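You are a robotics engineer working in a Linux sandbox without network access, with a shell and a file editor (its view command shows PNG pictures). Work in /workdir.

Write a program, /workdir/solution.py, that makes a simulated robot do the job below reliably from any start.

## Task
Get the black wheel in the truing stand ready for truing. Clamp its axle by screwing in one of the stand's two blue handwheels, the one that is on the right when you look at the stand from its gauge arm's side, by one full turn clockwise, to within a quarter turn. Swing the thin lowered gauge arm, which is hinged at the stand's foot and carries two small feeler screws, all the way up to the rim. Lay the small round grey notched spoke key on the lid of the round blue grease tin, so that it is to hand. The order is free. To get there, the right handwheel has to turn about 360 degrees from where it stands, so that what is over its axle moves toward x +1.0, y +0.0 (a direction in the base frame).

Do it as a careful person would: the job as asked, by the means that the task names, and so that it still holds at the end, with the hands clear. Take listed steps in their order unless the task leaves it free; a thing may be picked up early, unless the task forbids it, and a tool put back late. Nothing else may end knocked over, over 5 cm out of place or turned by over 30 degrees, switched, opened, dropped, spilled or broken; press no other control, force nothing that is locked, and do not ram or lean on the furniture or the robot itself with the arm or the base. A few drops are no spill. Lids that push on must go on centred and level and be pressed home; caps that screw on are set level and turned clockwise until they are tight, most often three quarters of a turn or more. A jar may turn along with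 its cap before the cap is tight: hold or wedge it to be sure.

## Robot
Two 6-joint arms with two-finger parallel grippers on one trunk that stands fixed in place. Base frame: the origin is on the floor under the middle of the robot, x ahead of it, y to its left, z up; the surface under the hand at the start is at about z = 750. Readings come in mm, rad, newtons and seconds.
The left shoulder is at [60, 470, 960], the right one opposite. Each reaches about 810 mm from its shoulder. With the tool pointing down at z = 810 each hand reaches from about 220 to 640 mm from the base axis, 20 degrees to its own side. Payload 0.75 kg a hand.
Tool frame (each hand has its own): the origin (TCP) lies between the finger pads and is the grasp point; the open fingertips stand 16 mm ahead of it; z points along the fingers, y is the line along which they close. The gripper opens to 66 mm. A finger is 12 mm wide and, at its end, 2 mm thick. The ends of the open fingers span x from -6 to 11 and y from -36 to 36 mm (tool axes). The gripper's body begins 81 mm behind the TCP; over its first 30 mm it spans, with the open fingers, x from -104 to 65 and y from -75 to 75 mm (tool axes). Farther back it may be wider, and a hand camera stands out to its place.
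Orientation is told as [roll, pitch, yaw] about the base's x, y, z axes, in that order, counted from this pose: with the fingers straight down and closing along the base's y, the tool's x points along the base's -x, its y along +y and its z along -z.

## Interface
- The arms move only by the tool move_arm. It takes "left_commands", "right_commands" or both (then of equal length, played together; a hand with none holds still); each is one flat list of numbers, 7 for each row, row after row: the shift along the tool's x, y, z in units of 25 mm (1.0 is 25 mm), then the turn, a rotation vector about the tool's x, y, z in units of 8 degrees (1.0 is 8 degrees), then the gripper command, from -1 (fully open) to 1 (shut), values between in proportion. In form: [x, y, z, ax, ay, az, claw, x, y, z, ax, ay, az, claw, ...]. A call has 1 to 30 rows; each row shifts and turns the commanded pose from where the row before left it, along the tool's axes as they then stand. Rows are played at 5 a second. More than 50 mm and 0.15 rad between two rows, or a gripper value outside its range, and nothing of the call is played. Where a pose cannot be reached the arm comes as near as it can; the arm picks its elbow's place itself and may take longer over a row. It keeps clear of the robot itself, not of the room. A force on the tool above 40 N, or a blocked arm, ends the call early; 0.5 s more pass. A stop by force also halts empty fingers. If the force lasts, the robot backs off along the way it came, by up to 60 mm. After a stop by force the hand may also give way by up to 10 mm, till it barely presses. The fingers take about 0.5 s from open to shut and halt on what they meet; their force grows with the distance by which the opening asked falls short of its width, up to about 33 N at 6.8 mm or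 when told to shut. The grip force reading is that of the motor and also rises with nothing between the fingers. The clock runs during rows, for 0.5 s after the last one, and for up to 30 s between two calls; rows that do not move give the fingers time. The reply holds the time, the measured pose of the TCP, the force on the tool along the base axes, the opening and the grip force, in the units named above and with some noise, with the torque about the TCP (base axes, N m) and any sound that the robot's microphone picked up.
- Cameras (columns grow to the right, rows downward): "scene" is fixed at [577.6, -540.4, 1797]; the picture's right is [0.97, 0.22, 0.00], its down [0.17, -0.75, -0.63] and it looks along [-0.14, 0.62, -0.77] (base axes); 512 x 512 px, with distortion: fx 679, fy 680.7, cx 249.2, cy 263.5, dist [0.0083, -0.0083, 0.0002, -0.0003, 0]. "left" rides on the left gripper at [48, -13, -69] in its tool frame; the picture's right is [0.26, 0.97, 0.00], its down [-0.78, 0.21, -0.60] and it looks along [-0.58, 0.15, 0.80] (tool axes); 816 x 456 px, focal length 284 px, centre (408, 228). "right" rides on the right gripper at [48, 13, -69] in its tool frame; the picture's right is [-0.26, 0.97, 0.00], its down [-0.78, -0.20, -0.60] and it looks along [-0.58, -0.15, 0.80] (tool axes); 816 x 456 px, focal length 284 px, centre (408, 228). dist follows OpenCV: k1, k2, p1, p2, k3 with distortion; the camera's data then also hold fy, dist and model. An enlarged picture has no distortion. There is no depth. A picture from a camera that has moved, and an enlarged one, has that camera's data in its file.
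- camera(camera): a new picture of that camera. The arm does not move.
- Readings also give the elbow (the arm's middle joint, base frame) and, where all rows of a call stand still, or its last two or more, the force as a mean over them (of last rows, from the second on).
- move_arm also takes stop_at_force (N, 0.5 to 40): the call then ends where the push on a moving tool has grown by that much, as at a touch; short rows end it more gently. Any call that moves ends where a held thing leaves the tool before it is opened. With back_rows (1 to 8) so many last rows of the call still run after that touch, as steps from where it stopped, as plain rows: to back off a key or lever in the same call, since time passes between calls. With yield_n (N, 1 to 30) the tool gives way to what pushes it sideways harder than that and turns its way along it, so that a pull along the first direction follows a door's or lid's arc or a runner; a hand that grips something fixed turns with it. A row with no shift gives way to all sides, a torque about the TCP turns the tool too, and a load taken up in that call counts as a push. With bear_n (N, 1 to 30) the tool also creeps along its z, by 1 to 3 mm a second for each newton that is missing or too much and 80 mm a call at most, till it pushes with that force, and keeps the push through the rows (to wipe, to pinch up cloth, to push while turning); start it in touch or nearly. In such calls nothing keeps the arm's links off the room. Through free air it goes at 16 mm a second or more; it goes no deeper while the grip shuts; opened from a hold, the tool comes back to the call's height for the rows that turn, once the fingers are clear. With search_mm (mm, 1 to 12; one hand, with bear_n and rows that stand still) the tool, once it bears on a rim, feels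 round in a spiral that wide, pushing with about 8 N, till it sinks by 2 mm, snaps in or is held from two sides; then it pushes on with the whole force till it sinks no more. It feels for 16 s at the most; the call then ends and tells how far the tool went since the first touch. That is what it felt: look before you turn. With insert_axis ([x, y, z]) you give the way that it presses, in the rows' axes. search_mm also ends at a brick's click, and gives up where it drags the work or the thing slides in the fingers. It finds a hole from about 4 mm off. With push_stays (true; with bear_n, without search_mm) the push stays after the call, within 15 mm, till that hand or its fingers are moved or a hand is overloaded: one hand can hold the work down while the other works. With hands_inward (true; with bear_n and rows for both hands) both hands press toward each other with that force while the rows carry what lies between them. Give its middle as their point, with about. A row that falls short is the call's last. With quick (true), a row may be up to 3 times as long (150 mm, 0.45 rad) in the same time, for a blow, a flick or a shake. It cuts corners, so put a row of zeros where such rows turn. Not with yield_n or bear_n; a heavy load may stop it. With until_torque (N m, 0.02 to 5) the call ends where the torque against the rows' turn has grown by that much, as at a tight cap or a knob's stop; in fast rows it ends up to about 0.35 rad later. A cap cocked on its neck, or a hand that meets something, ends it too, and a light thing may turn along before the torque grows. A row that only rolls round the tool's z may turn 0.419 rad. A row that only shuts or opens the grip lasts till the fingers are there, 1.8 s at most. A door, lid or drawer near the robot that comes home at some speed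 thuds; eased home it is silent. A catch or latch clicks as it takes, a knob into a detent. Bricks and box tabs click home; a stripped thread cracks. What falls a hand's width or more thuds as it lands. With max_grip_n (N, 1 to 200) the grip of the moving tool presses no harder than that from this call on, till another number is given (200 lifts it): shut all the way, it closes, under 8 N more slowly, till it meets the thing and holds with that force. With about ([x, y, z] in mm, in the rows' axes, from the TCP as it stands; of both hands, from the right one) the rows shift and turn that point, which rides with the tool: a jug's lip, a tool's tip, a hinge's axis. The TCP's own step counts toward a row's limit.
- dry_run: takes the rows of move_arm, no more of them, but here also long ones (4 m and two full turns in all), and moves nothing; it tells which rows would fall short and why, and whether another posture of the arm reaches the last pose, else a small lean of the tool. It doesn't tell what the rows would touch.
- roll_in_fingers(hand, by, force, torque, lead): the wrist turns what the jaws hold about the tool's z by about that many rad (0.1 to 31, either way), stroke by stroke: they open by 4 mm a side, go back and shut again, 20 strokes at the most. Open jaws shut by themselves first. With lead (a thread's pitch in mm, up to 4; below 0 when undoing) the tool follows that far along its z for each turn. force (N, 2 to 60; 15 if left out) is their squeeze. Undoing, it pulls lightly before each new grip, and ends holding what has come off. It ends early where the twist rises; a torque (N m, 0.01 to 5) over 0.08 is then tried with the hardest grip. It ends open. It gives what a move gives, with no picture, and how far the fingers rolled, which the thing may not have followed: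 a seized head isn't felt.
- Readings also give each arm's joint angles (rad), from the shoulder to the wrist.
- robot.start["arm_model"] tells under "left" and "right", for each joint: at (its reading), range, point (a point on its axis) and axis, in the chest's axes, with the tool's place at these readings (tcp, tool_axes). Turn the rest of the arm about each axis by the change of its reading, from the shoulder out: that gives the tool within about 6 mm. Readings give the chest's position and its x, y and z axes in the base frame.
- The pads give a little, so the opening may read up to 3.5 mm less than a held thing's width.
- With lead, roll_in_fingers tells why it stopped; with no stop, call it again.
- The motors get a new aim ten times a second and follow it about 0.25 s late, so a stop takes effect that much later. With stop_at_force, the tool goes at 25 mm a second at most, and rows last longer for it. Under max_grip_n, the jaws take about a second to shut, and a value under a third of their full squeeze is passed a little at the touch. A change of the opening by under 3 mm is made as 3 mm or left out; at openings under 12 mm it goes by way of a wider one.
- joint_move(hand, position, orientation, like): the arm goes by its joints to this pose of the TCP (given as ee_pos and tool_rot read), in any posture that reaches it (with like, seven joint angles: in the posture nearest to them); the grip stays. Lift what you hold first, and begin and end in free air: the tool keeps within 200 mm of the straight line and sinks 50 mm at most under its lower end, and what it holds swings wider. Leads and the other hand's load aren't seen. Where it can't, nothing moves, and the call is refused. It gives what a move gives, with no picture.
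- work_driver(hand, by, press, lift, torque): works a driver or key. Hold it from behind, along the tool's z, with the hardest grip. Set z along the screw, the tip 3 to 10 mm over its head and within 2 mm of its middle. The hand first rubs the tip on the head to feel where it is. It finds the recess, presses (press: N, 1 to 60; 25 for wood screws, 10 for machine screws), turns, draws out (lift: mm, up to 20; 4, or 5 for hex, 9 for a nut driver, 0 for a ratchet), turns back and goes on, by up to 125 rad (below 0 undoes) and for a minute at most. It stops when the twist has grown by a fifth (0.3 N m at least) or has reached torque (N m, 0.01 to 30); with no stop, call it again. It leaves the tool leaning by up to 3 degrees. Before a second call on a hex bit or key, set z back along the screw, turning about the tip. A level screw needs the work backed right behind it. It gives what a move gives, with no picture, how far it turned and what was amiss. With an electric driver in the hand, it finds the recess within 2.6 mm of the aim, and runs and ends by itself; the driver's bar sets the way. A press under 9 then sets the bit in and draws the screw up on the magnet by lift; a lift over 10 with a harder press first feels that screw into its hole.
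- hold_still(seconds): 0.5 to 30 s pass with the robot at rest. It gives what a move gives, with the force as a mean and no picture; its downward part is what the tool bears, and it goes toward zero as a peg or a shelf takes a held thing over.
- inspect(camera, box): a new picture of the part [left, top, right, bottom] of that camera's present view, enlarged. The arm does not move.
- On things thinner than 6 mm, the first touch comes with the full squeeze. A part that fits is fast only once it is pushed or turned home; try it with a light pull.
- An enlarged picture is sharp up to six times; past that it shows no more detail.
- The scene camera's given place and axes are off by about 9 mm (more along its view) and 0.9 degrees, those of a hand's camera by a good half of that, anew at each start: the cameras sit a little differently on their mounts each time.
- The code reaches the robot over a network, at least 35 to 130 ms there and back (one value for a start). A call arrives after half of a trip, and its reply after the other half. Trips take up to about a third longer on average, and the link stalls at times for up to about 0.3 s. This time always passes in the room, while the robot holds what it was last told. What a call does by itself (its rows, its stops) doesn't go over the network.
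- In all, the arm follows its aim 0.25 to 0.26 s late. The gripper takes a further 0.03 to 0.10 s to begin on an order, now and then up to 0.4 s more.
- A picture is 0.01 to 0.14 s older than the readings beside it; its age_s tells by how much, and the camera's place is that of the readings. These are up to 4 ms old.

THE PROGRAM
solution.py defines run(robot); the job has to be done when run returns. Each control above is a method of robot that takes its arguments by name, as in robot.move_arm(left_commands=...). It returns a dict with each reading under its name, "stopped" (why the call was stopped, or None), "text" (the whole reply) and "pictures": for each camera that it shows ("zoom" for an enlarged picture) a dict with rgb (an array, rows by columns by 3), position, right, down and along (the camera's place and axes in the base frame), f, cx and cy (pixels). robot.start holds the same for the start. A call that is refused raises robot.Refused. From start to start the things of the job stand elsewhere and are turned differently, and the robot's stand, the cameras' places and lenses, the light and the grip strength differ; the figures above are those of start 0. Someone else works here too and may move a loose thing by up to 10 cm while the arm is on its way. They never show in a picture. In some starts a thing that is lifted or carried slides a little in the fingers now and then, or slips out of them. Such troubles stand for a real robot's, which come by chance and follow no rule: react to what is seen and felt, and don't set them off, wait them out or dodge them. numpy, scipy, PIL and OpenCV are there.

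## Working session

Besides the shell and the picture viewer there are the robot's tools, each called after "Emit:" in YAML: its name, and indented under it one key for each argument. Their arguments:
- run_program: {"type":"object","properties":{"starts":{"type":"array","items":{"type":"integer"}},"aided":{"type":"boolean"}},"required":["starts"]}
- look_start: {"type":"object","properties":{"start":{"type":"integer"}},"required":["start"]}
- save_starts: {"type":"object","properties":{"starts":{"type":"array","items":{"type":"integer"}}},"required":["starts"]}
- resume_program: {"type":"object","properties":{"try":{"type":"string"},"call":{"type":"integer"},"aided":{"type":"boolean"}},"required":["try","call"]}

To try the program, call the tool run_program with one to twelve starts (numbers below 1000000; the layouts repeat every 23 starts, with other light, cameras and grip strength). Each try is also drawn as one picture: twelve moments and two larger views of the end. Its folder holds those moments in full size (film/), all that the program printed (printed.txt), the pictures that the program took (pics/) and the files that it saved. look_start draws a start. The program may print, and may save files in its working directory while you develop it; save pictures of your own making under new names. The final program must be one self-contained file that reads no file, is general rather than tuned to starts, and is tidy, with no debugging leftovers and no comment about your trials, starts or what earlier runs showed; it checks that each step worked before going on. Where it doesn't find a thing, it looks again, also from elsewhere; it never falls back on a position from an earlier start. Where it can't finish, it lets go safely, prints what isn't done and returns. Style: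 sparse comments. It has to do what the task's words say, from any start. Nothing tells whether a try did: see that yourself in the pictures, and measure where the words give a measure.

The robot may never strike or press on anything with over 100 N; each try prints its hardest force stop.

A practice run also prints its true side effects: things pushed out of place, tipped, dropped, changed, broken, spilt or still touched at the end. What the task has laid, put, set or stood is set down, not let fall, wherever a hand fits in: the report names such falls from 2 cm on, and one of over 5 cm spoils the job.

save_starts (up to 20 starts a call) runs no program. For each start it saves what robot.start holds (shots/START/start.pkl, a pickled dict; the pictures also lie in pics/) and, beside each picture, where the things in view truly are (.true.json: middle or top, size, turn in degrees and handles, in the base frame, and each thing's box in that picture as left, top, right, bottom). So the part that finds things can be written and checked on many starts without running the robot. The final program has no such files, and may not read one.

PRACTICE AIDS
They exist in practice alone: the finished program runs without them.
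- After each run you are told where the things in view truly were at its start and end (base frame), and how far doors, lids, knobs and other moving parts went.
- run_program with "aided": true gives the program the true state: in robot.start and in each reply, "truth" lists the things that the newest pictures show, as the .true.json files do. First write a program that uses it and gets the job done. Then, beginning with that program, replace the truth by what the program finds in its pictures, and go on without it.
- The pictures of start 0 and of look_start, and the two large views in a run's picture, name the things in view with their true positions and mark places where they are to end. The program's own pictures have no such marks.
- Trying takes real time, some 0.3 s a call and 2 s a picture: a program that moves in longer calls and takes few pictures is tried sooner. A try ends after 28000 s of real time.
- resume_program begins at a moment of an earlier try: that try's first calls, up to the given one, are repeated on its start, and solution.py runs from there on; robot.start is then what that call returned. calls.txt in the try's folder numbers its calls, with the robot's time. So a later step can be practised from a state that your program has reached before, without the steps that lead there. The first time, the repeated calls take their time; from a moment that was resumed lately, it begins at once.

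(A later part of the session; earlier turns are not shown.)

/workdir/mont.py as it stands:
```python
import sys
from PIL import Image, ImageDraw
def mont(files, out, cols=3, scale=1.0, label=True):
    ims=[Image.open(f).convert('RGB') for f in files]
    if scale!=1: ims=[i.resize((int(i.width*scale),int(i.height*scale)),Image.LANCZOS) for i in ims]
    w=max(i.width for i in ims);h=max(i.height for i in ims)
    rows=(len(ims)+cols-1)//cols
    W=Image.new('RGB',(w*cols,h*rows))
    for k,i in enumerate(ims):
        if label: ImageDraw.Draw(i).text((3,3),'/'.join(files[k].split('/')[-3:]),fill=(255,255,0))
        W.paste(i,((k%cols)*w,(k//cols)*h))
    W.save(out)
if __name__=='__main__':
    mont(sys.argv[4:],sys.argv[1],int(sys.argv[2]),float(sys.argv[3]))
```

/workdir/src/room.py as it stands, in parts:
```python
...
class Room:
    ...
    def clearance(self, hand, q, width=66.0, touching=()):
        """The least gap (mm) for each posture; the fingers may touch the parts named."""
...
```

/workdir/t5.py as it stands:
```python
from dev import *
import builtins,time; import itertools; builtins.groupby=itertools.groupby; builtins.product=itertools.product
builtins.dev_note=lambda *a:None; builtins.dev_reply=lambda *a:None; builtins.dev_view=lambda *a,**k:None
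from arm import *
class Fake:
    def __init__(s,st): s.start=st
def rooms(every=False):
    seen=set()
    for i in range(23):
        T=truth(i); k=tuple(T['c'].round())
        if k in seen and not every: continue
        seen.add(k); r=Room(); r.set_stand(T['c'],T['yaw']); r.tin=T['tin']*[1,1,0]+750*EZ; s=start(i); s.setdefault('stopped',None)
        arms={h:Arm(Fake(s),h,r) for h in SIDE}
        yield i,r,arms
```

```bash
cd /workdir && grep -B5 -A6 "right hand out of reach" runs/027_start18/dev.txt | cut -c1-400; cat > t28.py <<'EOF'
from t5 import *
for i,r,A in rooms(True):
    if i in (0,5,15,18):
        for h,a in A.items(): print(i,h,a.q,a.p,r.clearance(h,a.q))
EOF
python3 t28.py; python3 mont.py o.png 3 0.8 shots/5/pics/000_scene.png shots/15/pics/000_scene.png shots/18/pics/000_scene.png
```

```text
route 1 [32.7 -7.8]
    l 187.8 [187.7 470.3 914.9] lag [  3. -14.  -4.  -0.   9.   5.] F [-7. -2.  8.] w 66.0  
  arrived [ -3.4 -16.3  -0.7  -0.3   5.9   3.3] [-0.3  0.5  2.1]
route 3 [105.9  57.8  39.5  -9.1]
    r 195.0 [ 170.7 -471.3  940.9] lag [ 8. 22. -2. -4.  2.  2.] F [12.  6.  3.] w 66.0  
    r 196.6 [ 172.6 -470.   928.5] lag [ 0. 11.  6.  0.  0.  0.] F [10.  4.  4.] w 66.0  ["right hand out of reach, approached as far as the arm can: row 5 (row 5: the arm would meet the robot's body; short by 3.0 mm and 0.122 rad)"]
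TROUBLE the right arm was stopped: out of reach
    l 198.0 [176.8 470.7 974.4] lag [ 5. 12. 14. -3. -6.  7.] F [ 5.  4. -7.] w 66.0  
      off [0.7 0.4 0.6] [ 0.1 -0.5  0. ]
    r 199.4 [ 175.7 -462.4  985.9] lag [ 4.  5. 28. -2. -9. 10.] F [  5.  -1. -10.] w 66.0  
      off [-2.2 -0.3 -1.8] [-0.  -0.6 -0.3]
route 1 [33.  -7.8]
0 left [-0.   -0.34  1.59  0.    1.9  -0.  ] [ 300.6  470.3 1157.7] [190.85]
0 right [ 0.   -0.34  1.58  0.    1.9  -0.  ] [ 300.3 -469.7 1158.3] [190.79]
5 left [ 0.   -0.34  1.58 -0.    1.9   0.  ] [ 300.6  470.1 1158.1] [190.84]
5 right [-1.25 -0.13  1.11 -0.    2.18 -1.25] [ 144.1 -721.  1233.6] [142.94]
15 left [-0.   -0.34  1.59  0.    1.9  -0.  ] [ 300.5  470.3 1157.7] [190.86]
15 right [ 0.63 -0.07  1.03 -0.    2.19  0.64] [ 288.4 -303.7 1236.9] [83.54]
18 left [-0.   -0.89  2.75  0.    1.1  -0.  ] [187.9 469.8 912.9] [-7.8]
18 right [ 0.   -0.91  2.76 -0.    1.1   0.  ] [ 187.8 -470.1  914. ] [-9.12]
```

View /workdir/o.png

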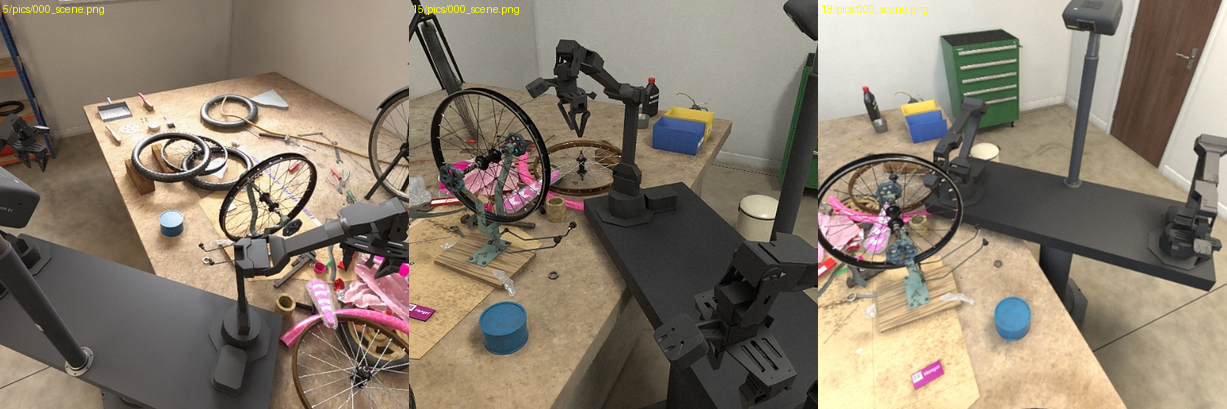

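```bash
cd /workdir && ls && wc -l src/*
```

```text
ba.py
ba_cams.pkl
build.py
dev.py
mont.py
o.png
o1.txt
o2.txt
pics
runs
sh.sh
shots
solution.py
src
src_bak1
src_bak2
start0
sum.sh
t1.py
t10.py
t11.py
t12.py
t13.py
t14.py
t15.py
t16.py
t17.py
t18.py
t19.py
t2.py
t20.py
t21.py
t22.py
t23.py
t24.py
t25.py
t26.py
t27.py
t28.py
t3.py
t4.py
t5.py
t6.py
t6b.py
t7.py
t8.py
t9.py
  266 src/arm.py
  125 src/detect.py
   39 src/devlog.py
   47 src/exp1.py
   24 src/exp2.py
    7 src/head.txt
  243 src/key.py
   98 src/kin.py
   71 src/main.py
   81 src/model.py
  128 src/room.py
  305 src/stand.py
  253 src/vision.py
 1687 total
```

```bash
cd /workdir && cat build.py src/head.txt src/kin.py src/vision.py src/model.py
```

```text
import sys,re
final='final' in sys.argv
mods=['kin','vision','model','detect','room']+([] if final else ['devlog'])+['arm']+[a for a in sys.argv[1:] if a!='final']
out=[]
for m in mods:
    s=open(f'/workdir/src/{m}.py').read()
    s=re.sub(r'^(from \w+ import \*|import cv2|import numpy as np|from scipy.spatial.transform import Rotation)\n','',s,flags=re.M)
    if final: s=re.sub(r'^.*# DEV\n','',s,flags=re.M)
    out.append(s.strip('\n'))
head=open('/workdir/src/head.txt').read()
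open('/workdir/solution.py','w').write(head+'\n\n\n'.join(out)+'\n')
"""Readies the wheel in the truing stand: gauge arm up, axle clamped, spoke key on the grease tin."""
from itertools import groupby, product

import cv2
import numpy as np
from scipy.spatial.transform import Rotation

import numpy as np
from scipy.spatial.transform import Rotation

EX, EY, EZ = np.eye(3)
DOWN = np.diag([-1.0, 1.0, -1.0])
SIDE = {"left": -1.0, "right": 1.0}
LIMITS = np.array([[-2.95, 2.95], [-1.75, 1.2], [0.1, 3.0], [-2.95, 2.95], [-1.8, 2.15], [-2.95, 2.95]])
UPPER_ARM, FOREARM, HAND = np.array([60.0, 0, 300]), 300.0, 200.0


def norm(v):
    return np.linalg.norm(v, axis=-1)


def unit(v):
    v = np.asarray(v, float)
    return v / norm(v)[..., None]


def rot(v):
    return Rotation.from_rotvec(v).as_matrix()


def rotvec(R):
    return Rotation.from_matrix(R).as_rotvec()


def turn(axis, angle):
    return rot(np.multiply.outer(angle, axis))


def axes(z, y):
    z = unit(z)
    y = unit(y - z * np.dot(y, z))
    return np.column_stack([np.cross(y, z), y, z])


def heading(azimuth, dip):
    """Tool axes with the fingers dipping so far below level, and closing along a level line."""
    return turn(EZ, azimuth) @ turn(EY, np.pi / 2 + dip)


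def shoulder(hand):
    return np.array([60.0, -470.0 * SIDE[hand], 960.0])


def links(hand, q):
    """Axes of the upper arm, elbow, wrist, TCP and tool axes, for one or many postures."""
    q, s = np.asarray(q).T, SIDE[hand]
    upper = turn(EZ, s * q[0]) @ turn(EY, q[1])
    fore = upper @ turn(EY, q[2])
    R = fore @ turn(EZ, s * q[3]) @ turn(EY, q[4]) @ turn(EZ, s * q[5])
    elbow = shoulder(hand) + upper @ UPPER_ARM
    wrist = elbow + FOREARM * fore[..., 2]
    return upper, elbow, wrist, wrist + HAND * R[..., 2], R


def tool_pose(hand, q):
    return links(hand, q)[3:]


def jacobian(hand, q):
    """The TCP's shift (mm) and turn for each radian of each joint."""
    p, R = tool_pose(hand, q + 1e-4 * np.eye(7, 6, -1))
    return np.hstack([p[1:] - p[0], rotvec(R[1:] @ R[0].T)]).T / 1e-4


def postures(hand, p, R, spare=0.0):
    """Elbow-up postures for a pose; spare (0 to 1) keeps them off the limits of joints and reach."""
    s, length, offset = SIDE[hand], norm(UPPER_ARM), np.arctan2(UPPER_ARM[0], UPPER_ARM[2])
    d = p - HAND * R[:, 2] - shoulder(hand)
    reach = norm(d)
    if not 80 < reach < length + FOREARM - 3 - 22 * spare or norm(d[:2]) < 110 * spare:
        return []
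    azimuth = np.arctan2(d[1], d[0])
    lift = np.arccos((length ** 2 + reach ** 2 - FOREARM ** 2) / (2 * length * reach))
    lean = np.arctan2(norm(d[:2]), d[2]) - lift - offset
    bend = np.pi + offset - np.arccos((length ** 2 + FOREARM ** 2 - reach ** 2) / (2 * length * FOREARM))
    M = (turn(EZ, azimuth) @ turn(EY, lean + bend)).T @ R
    out = []
    for f in (1, -1):
        q = np.array([s * azimuth, lean, bend, s * np.arctan2(f * M[1, 2], f * M[0, 2]),
                      f * np.arccos(np.clip(M[2, 2], -1, 1)), s * np.arctan2(f * M[2, 1], -f * M[2, 0])])
        room = spare * np.array([0.1, 0.1, 0.1, 0.35, 0.15, 0.35])
        if (q > LIMITS[:, 0] + room).all() and (q < LIMITS[:, 1] - room).all():
            out.append(q)
    return out


def posture_runs(hand, poses, spare=1.0):
    """The ways to follow these poses smoothly, away from the wrist's singular posture."""
    runs = [[q] for q in postures(hand, *poses[0], spare)]
    for pose in poses[1:]:
        if not runs:
            break
        options = postures(hand, *pose, spare)
        runs = [run + [q] for run in runs for q in options if q[4] * run[-1][4] > 0 and np.abs(q - run[-1]).max() < 0.9]
    return [np.array(run) for run in runs if min(abs(q[4]) for q in run) > 0.35 * spare]
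import cv2
import numpy as np
from kin import *


class View:
    """A picture with its camera; R holds the picture's right, down and along as columns."""

    def __init__(self, picture):
        self.rgb = np.ascontiguousarray(picture["rgb"])
        self.h, self.w = self.rgb.shape[:2]
        self.p = np.array(picture["position"], float)
        axes = np.column_stack([picture["right"], picture["down"], picture["along"]])
        self.R = Rotation.from_matrix(axes).as_matrix()
        self.f = np.array([picture["f"], picture.get("fy") or picture["f"]], float)
        self.c = np.array([picture["cx"], picture["cy"]], float)
        self.k = picture.get("dist")
        self.free = np.ones((self.h, self.w), bool)
        tone = np.sqrt(self.rgb.astype(np.float32) + 4)
        tone *= 11 / np.percentile(tone, 75)
        grey = tone.mean(2)
        self.tone = np.dstack([grey, 1.5 * (tone[..., 0] - tone[..., 2]), 2.5 * (tone[..., 1] - grey)])

    def distortion(self, xy):
        if self.k is None:
            return 1.0
        r2 = np.minimum((xy ** 2).sum(-1, keepdims=True), 2)
        return 1 + r2 * (self.k[0] + r2 * self.k[1])

    def pixels(self, local):
        xy = local[..., :2] / np.maximum(local[..., 2:], 1)
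        return xy * self.distortion(xy) * self.f + self.c

    def project(self, points):
        return self.pixels((np.asarray(points) - self.p) @ self.R)

    def ray(self, uv):
        xy = (np.asarray(uv, float) - self.c) / self.f
        xy = xy / self.distortion(xy)
        return unit(np.concatenate([xy, np.ones_like(xy[..., :1])], -1) @ self.R.T)

    def on_level(self, uv, z):
        d = self.ray(uv)
        return self.p + d * (z - self.p[2]) / np.minimum(d[..., 2:], -1e-3)

    def sees(self, uv):
        u, v = uv[..., 0], uv[..., 1]
        inside = (u > 2) & (u < self.w - 3) & (v > 2) & (v < self.h - 3)
        return inside & self.free[np.clip(v, 0, self.h - 1).astype(int), np.clip(u, 0, self.w - 1).astype(int)]

    def edge_maps(self, spread):
        """For 16 directions: how near a dark-to-light (or, less, any) edge of that direction is."""
        smooth = cv2.GaussianBlur(self.tone, (0, 0), 0.9)
        gx, gy = (cv2.Sobel(smooth, -1, a, 1 - a, scale=1 / 8) for a in (1, 0))
        power = (gx ** 2 + gy ** 2).sum(2)
        size = 2 * int(spread) + 1
        disc = cv2.getStructuringElement(cv2.MORPH_ELLIPSE, (size, size))
        maps = []
        for a in np.arange(16) * np.pi / 8:
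            g = gx * np.float32(np.cos(a)) + gy * np.float32(np.sin(a))
            along = (g ** 2).sum(2)
            e = along / (along + 0.12) * (along / (power + 1e-6)) ** 4 * np.where(g[..., 0] > 0, 1, 0.45)
            e = cv2.dilate(e.astype(np.float32) * self.free, disc)
            maps.append(cv2.GaussianBlur(e, (0, 0), max(0.6, 0.6 * spread)))
        maps = np.array(maps)
        maps -= 0.8 * maps.mean(0)
        return maps * self.free


def sample(image, uv):
    uv = np.asarray(uv, np.float32)
    flat = uv.reshape(-1, uv.shape[-2], 2)
    out = cv2.remap(image, flat[..., 0], flat[..., 1], cv2.INTER_LINEAR, borderMode=cv2.BORDER_REPLICATE)
    return out.reshape(uv.shape[:-1] + image.shape[2:])


class Shape:
    """Short pieces of swept convex sections, whose outlines are matched to edges."""

    CORNERS = 6

    def __init__(self, centre, tangent, section=None, radius=0.0, weight=1.0, outward=None):
        n = len(centre)
        self.centre, self.tangent = np.array(centre, float), unit(tangent) * np.ones((n, 1))
        section = np.zeros((n, 1, 3)) if section is None else np.asarray(section, float) * np.ones((n, 1, 1))
        self.section = section[:, np.arange(self.CORNERS) % section.shape[1]]
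        self.radius, self.weight = radius * np.ones(n), weight * np.ones(n)
        self.outward = np.zeros((n, 3)) if outward is None else outward * np.ones((n, 1))

    def __add__(self, other):
        both = object.__new__(Shape)
        both.__dict__ = {k: np.concatenate([v, other.__dict__[k]]) for k, v in self.__dict__.items()}
        return both

    def placed(self, R, t):
        out = object.__new__(Shape)
        out.__dict__ = {k: v @ R.T if v.ndim > 1 else v for k, v in self.__dict__.items()}
        out.centre = out.centre + t
        return out

    def outline(self, eye):
        """Outline points seen from eye, with their tangents, outward normals and weights."""
        across = unit(np.cross(self.tangent, self.centre - eye) + 1e-9)
        parts = []
        for n in (across, -across):
            corner = np.einsum("ikj,ij->ik", self.section, n).argmax(1)
            points = self.centre + self.section[np.arange(len(n)), corner] + self.radius[:, None] * n
            keep = (self.outward * n).sum(1) >= 0
            parts.append((points[keep], self.tangent[keep], n[keep], self.weight[keep]))
        return [np.concatenate(x) for x in zip(*parts)]


def bar(path, step, **kind):
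    centre, tangent = [], []
    path = np.array(path, float)
    for a, b in zip(path, path[1:]):
        n = max(1, round(np.linalg.norm(b - a) / step))
        centre += [a + (b - a) * (i + 0.5) / n for i in range(n)]
        tangent += [b - a] * n
    return Shape(centre, tangent, **kind)


def ring(middle, axis, radius, count, profile=((0, 0),), thickness=0.0, weight=1.0, side=0):
    """profile lists (radial, axial) corners; side keeps only the outer (1) or inner (-1) outline."""
    axis = unit(axis)
    a = unit(np.cross(axis, [0.6, 0, 0.8] if abs(axis[1]) > 0.5 else [0, 1, 0]))
    angle = (np.arange(count) + 0.5) * 2 * np.pi / count
    out = np.outer(np.cos(angle), a) + np.outer(np.sin(angle), np.cross(axis, a))
    section = np.stack([r * out + h * axis for r, h in profile], 1)
    return Shape(middle + radius * out, np.cross(axis, out), section, thickness, weight, side * out)


def image_outline(view, shape):
    """The outline in the picture: 3D points, pixels, pixel normals and weights of what is in sight."""
    points, tangent, normal, weight = shape.outline(view.p)
    uv = view.project(points)
    t = unit(view.project(points + tangent) - uv + 1e-9)
    n = np.column_stack([t[:, 1], -t[:, 0]])
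    n *= np.sign(((view.project(points + normal) - uv) * n).sum(1, keepdims=True))
    ahead = (points - view.p) @ view.R[:, 2] > 25
    return points[ahead], uv[ahead], n[ahead], weight[ahead]


def direction_bins(n):
    return np.round(np.arctan2(n[..., 1], n[..., 0]) * 8 / np.pi).astype(int) % 16


def map_score(maps, bins, uv, weight):
    h, w = maps.shape[1:]
    u, v = (uv[..., 0] + 0.5).astype(int), (uv[..., 1] + 0.5).astype(int)
    inside = (u >= 0) & (u < w) & (v >= 0) & (v < h)
    return (maps[bins, np.clip(v, 0, h - 1), np.clip(u, 0, w - 1)] * inside) @ weight


def edge_strength(view, uv, n, reach):
    """Edge strength (0 to 1) at offsets along each normal."""
    offsets = np.arange(-reach - 1, reach + 1.01, 0.5)
    t = np.column_stack([-n[:, 1], n[:, 0]])
    line = uv[:, None] + offsets[:, None] * n[:, None]
    profile = sum(sample(view.tone, line + s * t[:, None]) for s in (-2, -1, 0, 1, 2)) / 5
    g = (profile[:, 4:] - profile[:, :-4]) / 2
    power = (g ** 2).sum(2)
    peak = power / (cv2.dilate(power, np.ones((1, 5))) + 1e-6)
    return offsets[2:-2], power / (power + 0.1) * peak ** 3 * np.where(g[..., 0] > 0, 1, 0.5)


def fit_edges(view, shape_at, x, sigma, widths=(4, 3, 2, 1.5, 1, 1), prior=None):
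    """Adjusts x until the outline of shape_at(x) lies on edges. Gives x and the share that does."""
    x, sigma = np.array(x, float), np.array(sigma, float)
    prior = x.copy() if prior is None else prior
    for width in widths:
        points, uv, n, weight = image_outline(view, shape_at(x))
        weight = weight * view.sees(uv)
        if weight.sum() < 5:
            return x, 0.0
        offsets, strength = edge_strength(view, uv, n, int(2.5 * width) + 1)
        belief = strength * np.exp(-0.5 * (offsets / width) ** 2)
        total = belief.sum(1)
        shift = belief @ offsets / (total + 1e-6)
        J = shape_at.jacobian(view, x, points, n)
        w = weight * total / (total + 0.6) / (1 + width ** 2)
        H = J.T @ (J * w[:, None]) + np.diag(sigma ** -2)
        x = x + np.linalg.solve(H, J.T @ (w * shift) + (prior - x) / sigma ** 2)
    return x, edge_support(view, shape_at(x))[0]


def edge_support(view, shape, width=1.2):
    """The share of the outline in sight that lies on an edge, and the share that is in sight."""
    _, uv, n, weight = image_outline(view, shape)
    seen = weight * view.sees(uv)
    if seen.sum() < 5:
        return 0.0, 0.0
    offsets, strength = edge_strength(view, uv, n, 3)
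    best = (strength * np.exp(-0.5 * (offsets / width) ** 2)).max(1)
    return best @ seen / seen.sum(), seen.sum() / weight.sum()


class Rigid:
    """A shape shifted by x[:3] and turned by the rotation vector x[3:] about a pivot."""

    def __init__(self, shape, pivot):
        self.shape, self.pivot = shape, np.array(pivot, float)

    def motion(self, x):
        R = rot(x[3:6])
        return R, self.pivot - R @ self.pivot + R @ x[:3]

    def __call__(self, x):
        return self.shape.placed(*self.motion(x))

    def flex(self, points):
        """How these points move with each further entry of x."""
        return np.zeros((0, *points.shape))

    def jacobian(self, view, x, points, n):
        uv = view.project(points)
        slope = np.column_stack([((view.project(points + e) - uv) * n).sum(1) for e in np.eye(3)])
        R, t = self.motion(x)
        flex = self.flex((points - t) @ R) @ R.T
        return np.hstack([slope, np.cross(points - self.pivot, slope), (flex * slope).sum(2).T])


def search_rigid(view, body, sigma, count=20000, keep=6, spread=4):
    """The best fit of a rigid body within about 2.5 sigma of where it is given."""
    sigma = np.array(sigma, float)
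    rng = np.random.default_rng(0)
    points, uv, n, weight = image_outline(view, body.shape)
    near = np.flatnonzero((np.abs(uv - [view.w / 2, view.h / 2]) < [view.w / 2 + 40, view.h / 2 + 40]).all(1))
    if len(near) < 10:
        return 0 * sigma, 0.0
    near = rng.permutation(near)[:260]
    flex = body.flex(points[near])
    points, bins, weight = points[near] - body.pivot, direction_bins(n[near]), weight[near] / weight[near].sum()

    def score(maps, xs):
        out = []
        for part in np.array_split(xs, len(xs) // 2000 + 1):
            moved = points + part[:, None, :3] + np.tensordot(part[:, 6:], flex, 1)
            local = moved @ (rot(part[:, 3:6]).transpose(0, 2, 1) @ view.R) + (body.pivot - view.p) @ view.R
            out.append(map_score(maps, bins, view.pixels(local.astype(np.float32)), weight))
        return np.concatenate(out) - 0.003 * ((xs / sigma) ** 2).sum(1)

    maps = view.edge_maps(spread)
    xs = rng.normal(size=(count, len(sigma))) * sigma * 1.1
    xs = xs[np.argsort(-score(maps, xs))[:40]]
    for step, size in ((0.3, spread), (0.18, spread), (0.12, spread / 2), (0.06, spread / 2)):
        maps = maps if step != 0.12 else view.edge_maps(size)
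        trials = xs[:, None] + rng.normal(size=(len(xs), 120, len(sigma))) * sigma * step
        trials[:, 0] = xs
        scores = score(maps, trials.reshape(-1, len(sigma))).reshape(len(xs), -1)
        xs = trials[np.arange(len(xs)), scores.argmax(1)][np.argsort(-scores.max(1))]
    fits = [fit_edges(view, body, x, sigma, prior=0 * sigma) for x in xs[:keep]]
    return max(fits, key=lambda fit: fit[1] - 0.003 * ((fit[0] / sigma) ** 2).sum())
from vision import *

TABLE = 750.0
TIN_RADIUS, TIN_HEIGHT = 60.0, 72.0
KEY_RADIUS, KEY_BORE, KEY_HEIGHT = 17.5, 11.0, 7.0

# The stand's axes start at the wheel's middle: x away from the gauge arm, y along the axle to the left.
AXLE_HEIGHT, LEAN = 348.4, 0.048
RIM_RADIUS = 209.0
RIGHT_WHEEL, LEFT_WHEEL = -139.6 * EY, 153.7 * EY
WHEEL_RADIUS, LOBES = 34.1, 7
HINGE = np.array([-18.0, 17, -260])
SWING = np.radians(30.2)
RODS = {"right": np.array([[-18, -25, -260], [-86, -28, -282], [-241, -34, -224], [-261, -33.5, -186]]),
        "left": np.array([[-18, 59, -260], [-85, 54, -282], [-241, 34, -224], [-261, 33.5, -186]])}
FEELERS = np.array([[-261, -48.5, -186], [-261, 48.5, -186]])


def stand_axes(yaw):
    return rot(yaw * EZ) @ rot(LEAN * EX)


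def swung(points, lift):
    return (points - HINGE) @ rot(lift * EY).T + HINGE


def rim_shape():
    profile = [(r, side * h) for r, h in ((0, 14.5), (-8, 14.5), (-12.7, 9.4)) for side in (1, -1)]
    return ring(np.zeros(3), EY, RIM_RADIUS, 72, profile)


def gauge_shape(lift):
    shape = bar(swung(RODS["left"], lift), 12, radius=2.2) + bar(swung(RODS["right"], lift), 12, radius=2.2)
    for knob in swung(FEELERS, lift):
        shape += ring(knob, EY, 10, 10, [(0, 3.6), (0, -3.6)], side=1)
    return shape


def frame_shape():
    wheels = [ring(at, EY, WHEEL_RADIUS, 28, thickness=6.3, side=1) for at in (RIGHT_WHEEL, LEFT_WHEEL)]
    return rim_shape() + wheels[0] + wheels[1]


def stand_shape(lift):
    return frame_shape() + gauge_shape(lift)


def handwheel_shape(phase):
    """The right handwheel as seen from outside, its lobes at the given angle from the stand's x."""
    def rim(angle):
        radius = WHEEL_RADIUS + 1.7 * np.cos(LOBES * (angle - phase))
        return radius[:, None] * (np.outer(np.cos(angle), EX) + np.outer(np.sin(angle), EZ))

    angle = np.arange(56) * 2 * np.pi / 56
    shape = Shape(RIGHT_WHEEL + rim(angle), rim(angle + 0.01) - rim(angle), radius=6.3, outward=rim(angle))
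    for a in phase + np.arange(LOBES) * 2 * np.pi / LOBES:
        shape += ring(RIGHT_WHEEL + [21.6 * np.cos(a), -3, 21.6 * np.sin(a)], EY, 7.1, 8, side=-1)
    return shape


def tin_shape(foot):
    return ring(foot + TIN_HEIGHT * EZ, EZ, TIN_RADIUS, 72, [(0, 0), (0, -TIN_HEIGHT)], side=1)


def key_shape(foot):
    top = foot + KEY_HEIGHT * EZ
    return ring(top, EZ, KEY_RADIUS, 48, side=1) + ring(top, EZ, KEY_BORE, 48, side=-1)


def finger_corners(width, side):
    corners = np.array([[13.8, 14.8, -14], [8.2, 0, 16], [-2.1, 0, 16], [-19.6, 4.7, -34]])
    return (corners + width / 2 * EY) * [1, side, 1]


def finger_shape(width):
    parts = []
    for side in (1, -1):
        corners = finger_corners(width, side)
        for i, outward in enumerate(([1, 0, 0.3], [0, 0, 1], [-1, -side, 0])):
            parts.append(bar(corners[i:i + 2], 3, outward=np.array(outward, float)))
    return sum(parts[1:], parts[0])
```

```bash
cd /workdir && cat src/detect.py src/room.py src/devlog.py
```

```text
from model import *


def local_maxima(score, size, count):
    peaks = np.argwhere((score >= cv2.dilate(score, np.ones((size, size)))) & (score > 0))
    return peaks[np.argsort(-score[tuple(peaks.T)])[:count]]


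def find_stand(view, lift=0.0):
    """The stand's middle and yaw, and how well its outline is borne out."""
    maps = view.edge_maps(4)
    shape = stand_shape(lift)
    height = TABLE + AXLE_HEIGHT
    cell = np.array([[x, y, 0] for x in np.arange(-66, 67, 12) for y in np.arange(-66, 67, 12)], np.float32)
    found = []
    for yaw in np.radians(np.arange(-90, 91, 6)):
        turned = shape.placed(stand_axes(yaw), np.zeros(3))
        for middle in [np.array([x, y, height]) for x in np.arange(320, 900, 144) for y in np.arange(-720, 721, 144)]:
            points, uv, n, weight = (a[::3] for a in image_outline(view, turned.placed(np.eye(3), middle)))
            if view.sees(uv).sum() < 30:
                continue
            scores = map_score(maps, direction_bins(n), view.project(points + cell[:, None]), weight / weight.sum())
            found.append((scores.max(), middle + cell[scores.argmax()], yaw))
    found.sort(key=lambda f: -f[0])
    fits = []
    for _, middle, yaw in found[:10]:
        body = Rigid(shape.placed(stand_axes(yaw), middle), middle)
        x, support = fit_edges(view, body, np.zeros(6), [20, 20, 15, 0.012, 0.012, 0.06], (5, 5, 4, 3, 3, 2, 2, 1, 1))
        fits.append((support * edge_support(view, body(x))[1] ** 0.5, middle + x[:3], yaw + x[5]))
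    if not fits:
        return None, 0.0, 0.0
    support, middle, yaw = max(fits, key=lambda f: f[0])
    return np.array([middle[0], middle[1], height]), yaw, support


def level_grid(z, low, high, step):
    x, y = np.meshgrid(np.arange(low[0], high[0], step), np.arange(low[1], high[1], step), indexing="ij")
    return np.dstack([x, y, np.full(x.shape, z)])


def from_above(view, image, grid):
    """The image laid onto a level grid, and where it is in sight."""
    uv = view.project(grid)
    return sample(image, uv), view.sees(uv) & ((grid - view.p) @ view.R[:, 2] > 30)


def band_mean(image, seen, inner, outer, step, sector=None):
    r = int(outer / step) + 1
    x, y = np.mgrid[-r:r + 1, -r:r + 1] * step
    kernel = np.clip((outer - np.hypot(x, y)) / step + 0.5, 0, 1) * np.clip((np.hypot(x, y) - inner) / step + 0.5, 0, 1)
    if sector is not None:
        kernel = kernel * (np.cos(np.arctan2(y, x) - sector) > 0.8)
    kernel = (kernel / kernel.sum()).astype(np.float32)
    share = cv2.filter2D(seen.astype(np.float32), -1, kernel, borderType=cv2.BORDER_CONSTANT)
    return cv2.filter2D(image * seen, -1, kernel, borderType=cv2.BORDER_CONSTANT) / np.maximum(share, 0.05), share


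def tin_blue(rgb):
    r, g, b = (cv2.GaussianBlur(rgb, (0, 0), 0.8).astype(np.float32) + 6).transpose(2, 0, 1)
    cyan = np.clip(((g - r) / (b - r + 1e-3) - 0.25) / 0.15, 0, 1)
    return np.clip(((b - r) / (b + r) - 0.06) / 0.08, 0, 1) * cyan


def tin_candidates(view, low, high):
    """Places where a blue patch of the tin's size stands, the likeliest first."""
    blue = tin_blue(view.rgb)
    grid = level_grid(TABLE + TIN_HEIGHT, low - 140, high + 140, 4.0)
    lid, seen = from_above(view, blue, grid)
    foot, foot_seen = from_above(view, blue, grid - TIN_HEIGHT * EZ)
    top, share = band_mean(lid, seen, -9, 55, 4.0)
    bottom = band_mean(foot, foot_seen, -9, 55, 4.0)[0]
    around = band_mean(lid, seen, 110, 135, 4.0)[0]
    score = (top + bottom) / 2 * np.clip(share * 2, 0, 1) - around - 0.35
    return [grid[i, j] - TIN_HEIGHT * EZ for i, j in local_maxima(score, 25, 3)]


def key_candidates(view, level, low, high, count=5):
    """Places where a ring of the key's size stands out from the level it would lie on."""
    step = 1.5
    grid = level_grid(level + KEY_HEIGHT * 0.6, low - 30, high + 30, step)
    rgb = np.log(view.rgb.astype(np.float32) + 10)
    flat, seen = from_above(view, rgb, grid)
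    ground = cv2.medianBlur(np.clip(flat * 45, 0, 255).astype(np.uint8), 51).astype(np.float32) / 45
    change = flat - ground
    shade = change.mean(2)
    odd = np.abs(shade) + 3 * np.abs(change[..., 0] - change[..., 2])
    odd = np.minimum(odd, 0.8).astype(np.float32)
    arcs = np.sort([band_mean(odd, seen, 11.5, 17, step, a)[0] for a in np.arange(8) * np.pi / 4], 0)
    ring_mean, share = band_mean(odd, seen, 11.5, 17, step)
    hole, outside = band_mean(odd, seen, -9, 6, step)[0], band_mean(odd, seen, 22, 30, step)[0]
    score = ((ring_mean + arcs[1]) / 2 - 0.5 * hole - outside) * (share > 0.8)
    return [(grid[i, j] * [1, 1, 0] + level * EZ, score[i, j]) for i, j in local_maxima(score, 21, count)]


def fit_colour(view, shape, radius, sign, spread):
    """Shifts a round shape till its inside is bluer (sign < 0: less blue) than its outside. Gives shift and support."""
    rgb = np.log(view.rgb.astype(np.float32) + 6)
    tone = sign * cv2.GaussianBlur(rgb[..., 2] - rgb[..., 0], (0, 0), 0.7)
    middle = shape.centre.mean(0)
    sight = middle - view.p
    pixel = norm(sight) / view.f[0]
    frame = axes(sight, view.R[:, 1]) * [1, 1, 0.25 * norm(sight) / radius]
    rng, best = np.random.default_rng(0), np.zeros(6)
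    for spread in np.geomspace(spread, 0.2, 7):
        points, _, normal, _ = shape.outline(view.p - frame @ best[:3])
        gap = max(0.8 * spread, 1.2 * pixel)
        x = best + rng.normal(size=(500, 6)) * spread * [1, 1, 1, 0.5 / radius, 0.5 / radius, 0]
        pairs = (np.vstack([points - gap * normal, points + gap * normal]) - middle) @ rot(x[:, 3:]).transpose(0, 2, 1)
        uv = view.project(middle + (x[:, :3] @ frame.T)[:, None] + pairs)
        (inside, outside), seen = np.split(sample(tone, uv), 2, 1), np.logical_and(*np.split(view.sees(uv), 2, 1))
        contrast, share = inside - outside, seen / np.maximum(seen.sum(1, keepdims=True), 0.6 * len(points))
        i = np.argmax((np.tanh(contrast / 0.15) * share).sum(1) - 3 * (x[:, 3:] ** 2).sum(1))
        best = x[i]
    shift = frame @ best[:3]
    return shift, 0.7 * np.tanh(contrast[i] / 0.05) @ share[i] + 0.3 * edge_support(view, shape.placed(np.eye(3), shift))[0]


def fit_key(view, foot):
    shift, support = fit_colour(view, key_shape(foot), KEY_RADIUS, -0.5 if foot[2] > TABLE + 40 else 1, 3)
    return foot + shift, support


def fit_tin(view, foot):
    shift, support = fit_colour(view, tin_shape(foot), TIN_RADIUS, 0.6, 12)
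    return foot + shift, support
from model import *

BODY_BALLS = np.array([[0, 0, -168, 40], [0, 0, -132, 40], [-52, 0, -112, 30], [-86, 0, -111, 34], [50, 0, -86, 26]]
                      + [[x, y, -97, 23] for x in (-12, 12) for y in (-56, -19, 19, 56)], float)
FINGER_BALLS = np.array([[3, 1, 11, 6], [2, 4, 0, 9], [1, 8, -16, 13], [0, 14, -38, 19], [0, 18, -64, 23]], float)
JOINT_WEIGHTS = np.array([1, 1, 0.8, 0.35, 0.4, 0.25])


def arm_balls(hand, q, width):
    """Centres and radii of balls that cover the arm: 9 for the links, then the hand, the fingers last."""
    upper, elbow, wrist, tcp, R = links(hand, np.atleast_2d(q))
    fingers = [(FINGER_BALLS + [0, width / 2, 0, 0]) * [1, side, 1, 1] for side in (1, -1)]
    tool = np.vstack([BODY_BALLS, *fingers])
    centres = [shoulder(hand) + upper[:, :, 2] * s for s in (110, 200, 285)]
    centres += [elbow + (wrist - elbow) * s for s in np.linspace(0, 1, 6)]
    centres = np.concatenate([np.stack(centres, 1), tcp[:, None] + tool[:, :3] @ R.transpose(0, 2, 1)], 1)
    return centres, np.r_[np.full(9, 38.0), tool[:, 3]]


def beyond(*excess):
    e = np.stack(excess)
    return np.sqrt((np.maximum(e, 0) ** 2).sum(0)) + np.minimum(e.max(0), 0)


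def from_segment(points, a, b):
    s = np.clip((points - a) @ (b - a) / np.dot(b - a, b - a), 0, 1)
    return norm(points - a - s[..., None] * (b - a))


class Room:
    """What is known of the bench, in the coordinates of the arms' readings."""

    def __init__(self):
        self.middle = self.yaw = self.axes = self.tin = None
        self.lift, self.arms = 0.0, {}

    def set_stand(self, middle, yaw):
        self.middle, self.yaw, self.axes = middle, yaw, stand_axes(yaw)

    def place(self, local):
        return self.middle + local @ self.axes.T

    def distances(self, points, hand):
        local = (points - self.middle) @ self.axes
        u, v, w = np.moveaxis(local, -1, 0)
        x, y, z = np.moveaxis(points, -1, 0)
        r = np.hypot(u, w)
        rods = [swung(rod, self.lift) for rod in RODS.values()]
        parts = {
            "wheel": beyond(r - RIM_RADIUS, np.abs(v) - 15 - 20 * np.clip(1 - r / RIM_RADIUS, 0, 1)),
            "posts": beyond(np.abs(u) - 18, np.abs(v - 7) - 120, w - 18),
            "handwheel": beyond(r - 42, np.abs(v - RIGHT_WHEEL[1]) - 10),
            "other handwheel": beyond(r - 42, np.abs(v - LEFT_WHEEL[1]) - 15),
            "rods": np.min([from_segment(local, a, b) for rod in rods for a, b in zip(rod, rod[1:])], 0) - 3,
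            "feelers": from_segment(local, *swung(FEELERS, self.lift)) - 11,
            "board": beyond(-u - 128, z - TABLE - 28),
            "clutter": beyond(-u - 100, z - TABLE - 80),
            "clutter right": beyond(-u - 230, v + 280, z - TABLE - 150),
            "clutter left": beyond(-u - 400, 560 - v, z - TABLE - 150),
            "table": z - TABLE,
            "trunk": beyond(x - 175, z - 835),
            "mounts": beyond(np.hypot(x - 60, np.abs(y) - 470) - np.where(z < 930, 70, 45), z - 990),
            "mast": np.hypot(x + 150, y) - 110,
        }
        if self.tin is not None:
            parts["tin"] = beyond(norm(points[..., :2] - self.tin[:2]) - TIN_RADIUS, z - self.tin[2] - TIN_HEIGHT)
        for other, q in self.arms.items():
            if other != hand:
                _, elbow, wrist, tcp, R = links(other, q)
                bones = [(shoulder(other), elbow, 50), (elbow, wrist, 45), (tcp - 110 * R[:, 2], tcp - 70 * R[:, 2], 100)]
                parts["other arm"] = np.min([from_segment(points, a, b) - size for a, b, size in bones], 0)
        return parts

    def clearance(self, hand, q, width=66.0, touching=()):
        """The least gap (mm) for each posture; the fingers may touch the parts named."""
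        centres, radii = arm_balls(hand, q, width)
        parts = self.distances(centres, hand)
        parts["mounts"][:, :3] = np.inf
        parts["itself"] = from_segment_each(centres, shoulder(hand), centres[:, 2]) - 20
        parts["itself"][:, :9] = np.inf
        # Straight over the shoulder the wrist cannot be led by rows.
        parts["itself"][:, 8] = norm(centres[:, 8, :2] - shoulder(hand)[:2]) + 25
        for name in touching:
            if name in parts:
                parts[name][:, -2 * len(FINGER_BALLS):] = np.inf
        return np.min([(gap - radii).min(1) for gap in parts.values()], 0)

    def route(self, hand, start, goal, width, margin=55.0):
        """Postures to pass through, joined by straight joint moves; None if no clear way is found."""
        ends = np.minimum(self.clearance(hand, [start, goal], width), margin)
        end_balls = arm_balls(hand, [start, goal], width)[0]

        def rate(vias, steps=12):
            knots = np.concatenate([np.tile(start, (len(vias), 1, 1)), vias, np.tile(goal, (len(vias), 1, 1))], 1)
            s = np.linspace(0, 1, steps, endpoint=False)[:, None]
            q = (knots[:, :-1, None] + s * np.diff(knots, axis=1)[:, :, None]).reshape(-1, 6)
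            balls = arm_balls(hand, q, width)[0]
            wanted = np.min([end + 0.25 * norm(balls - b).mean(1) for end, b in zip(ends, end_balls)], 0)
            gap = self.clearance(hand, q, width).reshape(len(vias), -1)
            lack = np.maximum(np.minimum(wanted, margin).reshape(gap.shape) - gap, 0)
            length = norm(np.diff(knots, axis=1) * JOINT_WEIGHTS).sum(1)
            return length + 0.1 * lack.max(1) + 0.3 * lack.mean(1), lack.max(1), gap.min(1)

        straight = start + np.outer([1 / 3, 2 / 3], goal - start)
        if rate(straight[None], 30)[1][0] < 8:
            return [goal]
        rng = np.random.default_rng(0)
        folded = straight * [1, 0, 0, 1, 1, 1] + [0, -0.8, 1.9, 0, 0, 0]
        best = None
        for vias in (straight, folded, (straight + folded) / 2):
            for spread in (0.4, 0.3, 0.2, 0.15, 0.1, 0.07, 0.05, 0.03):
                noise = (rng.normal(size=(70, 2, 6)) + rng.normal(size=(70, 1, 6))) * spread / JOINT_WEIGHTS ** 0.5
                noise[50:] = (straight - vias) * rng.uniform(0, 0.8, (20, 2, 1))
                trials = np.clip(vias + 0.6 * noise, LIMITS[:, 0] + 0.05, LIMITS[:, 1] - 0.05)
                trials[0] = vias
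                vias = trials[rate(trials)[0].argmin()]
            cost, lack, gap = (a[0] for a in rate(vias[None], 40))
            if best is None or cost < best[0]:
                best = cost, gap, vias
            if lack < 8:
                break
        return [*best[2], goal] if best[1] > min(ends.min() - 6, 20) else None


def from_segment_each(points, a, ends):
    d = (ends - a)[:, None]
    s = np.clip(((points - a) * d).sum(-1) / (d * d).sum(-1), 0, 1)
    return norm(points - a - s[..., None] * d)
import pickle as _pickle, time as _time
np.set_printoptions(precision=1, suppress=True, linewidth=200)
_N = [0]
_OUT = open("dev.txt", "w")
def dev_note(*a):
    print(*[round(float(x), 2) if isinstance(x, (float, np.floating)) else x for x in a], file=_OUT, flush=True)
_T = {}
_LOG = open("joints.pkl", "wb")
def dev_reply(arm, r):
    lag = (arm.q - arm.aim) * 1000 if hasattr(arm, "aim") else 0
    dev_note("   ", arm.hand[0], r["time_s"], arm.p, "lag", np.round(lag), "F", arm.force.round(), "w", arm.width, r["stopped"] or "", [l for l in r["text"].split("\n") if ("sound" in l or "reach" in l or "heard" in l)] or "")
    if hasattr(arm, "aim"):
        _pickle.dump((arm.hand, r["time_s"], arm.aim, arm.q, arm.force, r[arm.hand + "_ft_torque"], getattr(arm, "dev_side", None), arm.width, arm.aim_known), _LOG); _LOG.flush()
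    for t in r.get("truth") or []:
        if t["name"] in ("right handwheel", "gauge arm", "round spoke key", "blue grease tin"):
            v = t.get("now", t["centre"])
            if _T.get(t["name"]) != v:
                _T[t["name"]] = v
                dev_note("TRUE", t["name"], v)
def dev_view(tag, view, shape=None, **extra):
    _N[0] += 1
    im = view.rgb.copy()
    if shape is not None:
        _, uv, n, w = image_outline(view, shape)
        for p, q, s in zip(uv, n, view.sees(uv)):
            if s:
                t = np.array([-q[1], q[0]]) * 1.5
                cv2.line(im, tuple(((p - t) * 16).astype(int)), tuple(((p + t) * 16).astype(int)), (0, 255, 0), 1, cv2.LINE_AA, 4)
    cv2.imwrite("v%02d_%s.jpg" % (_N[0], tag), im[..., ::-1])
    d = {k: v for k, v in view.__dict__.items() if k != "tone"}
    d["free"] = np.packbits(d["free"]); d["rgb"] = cv2.imencode(".png", d["rgb"])[1]
    _pickle.dump((d, extra), open("v%02d_%s.pkl" % (_N[0], tag), "wb"))
    dev_note("view", _N[0], tag)
def dev_tin(view, near, fits, foot, support):
    dev_view("tin", view, tin_shape(foot), near=near, foot=foot, support=support)
    dev_note("  tin", near, "->", foot, support, np.array([100 * f[1] for f in fits]).round())
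def dev_key(view, near, fits, foot, support):
    dev_view("key", view, ring(foot + KEY_HEIGHT * EZ, EZ, KEY_RADIUS, 24) + ring(foot + KEY_HEIGHT * EZ, EZ, KEY_BORE, 16), near=near, foot=foot, support=support)
    dev_note("  key", near, "->", foot, support, np.array([100 * f[1] for f in fits]).round())
```

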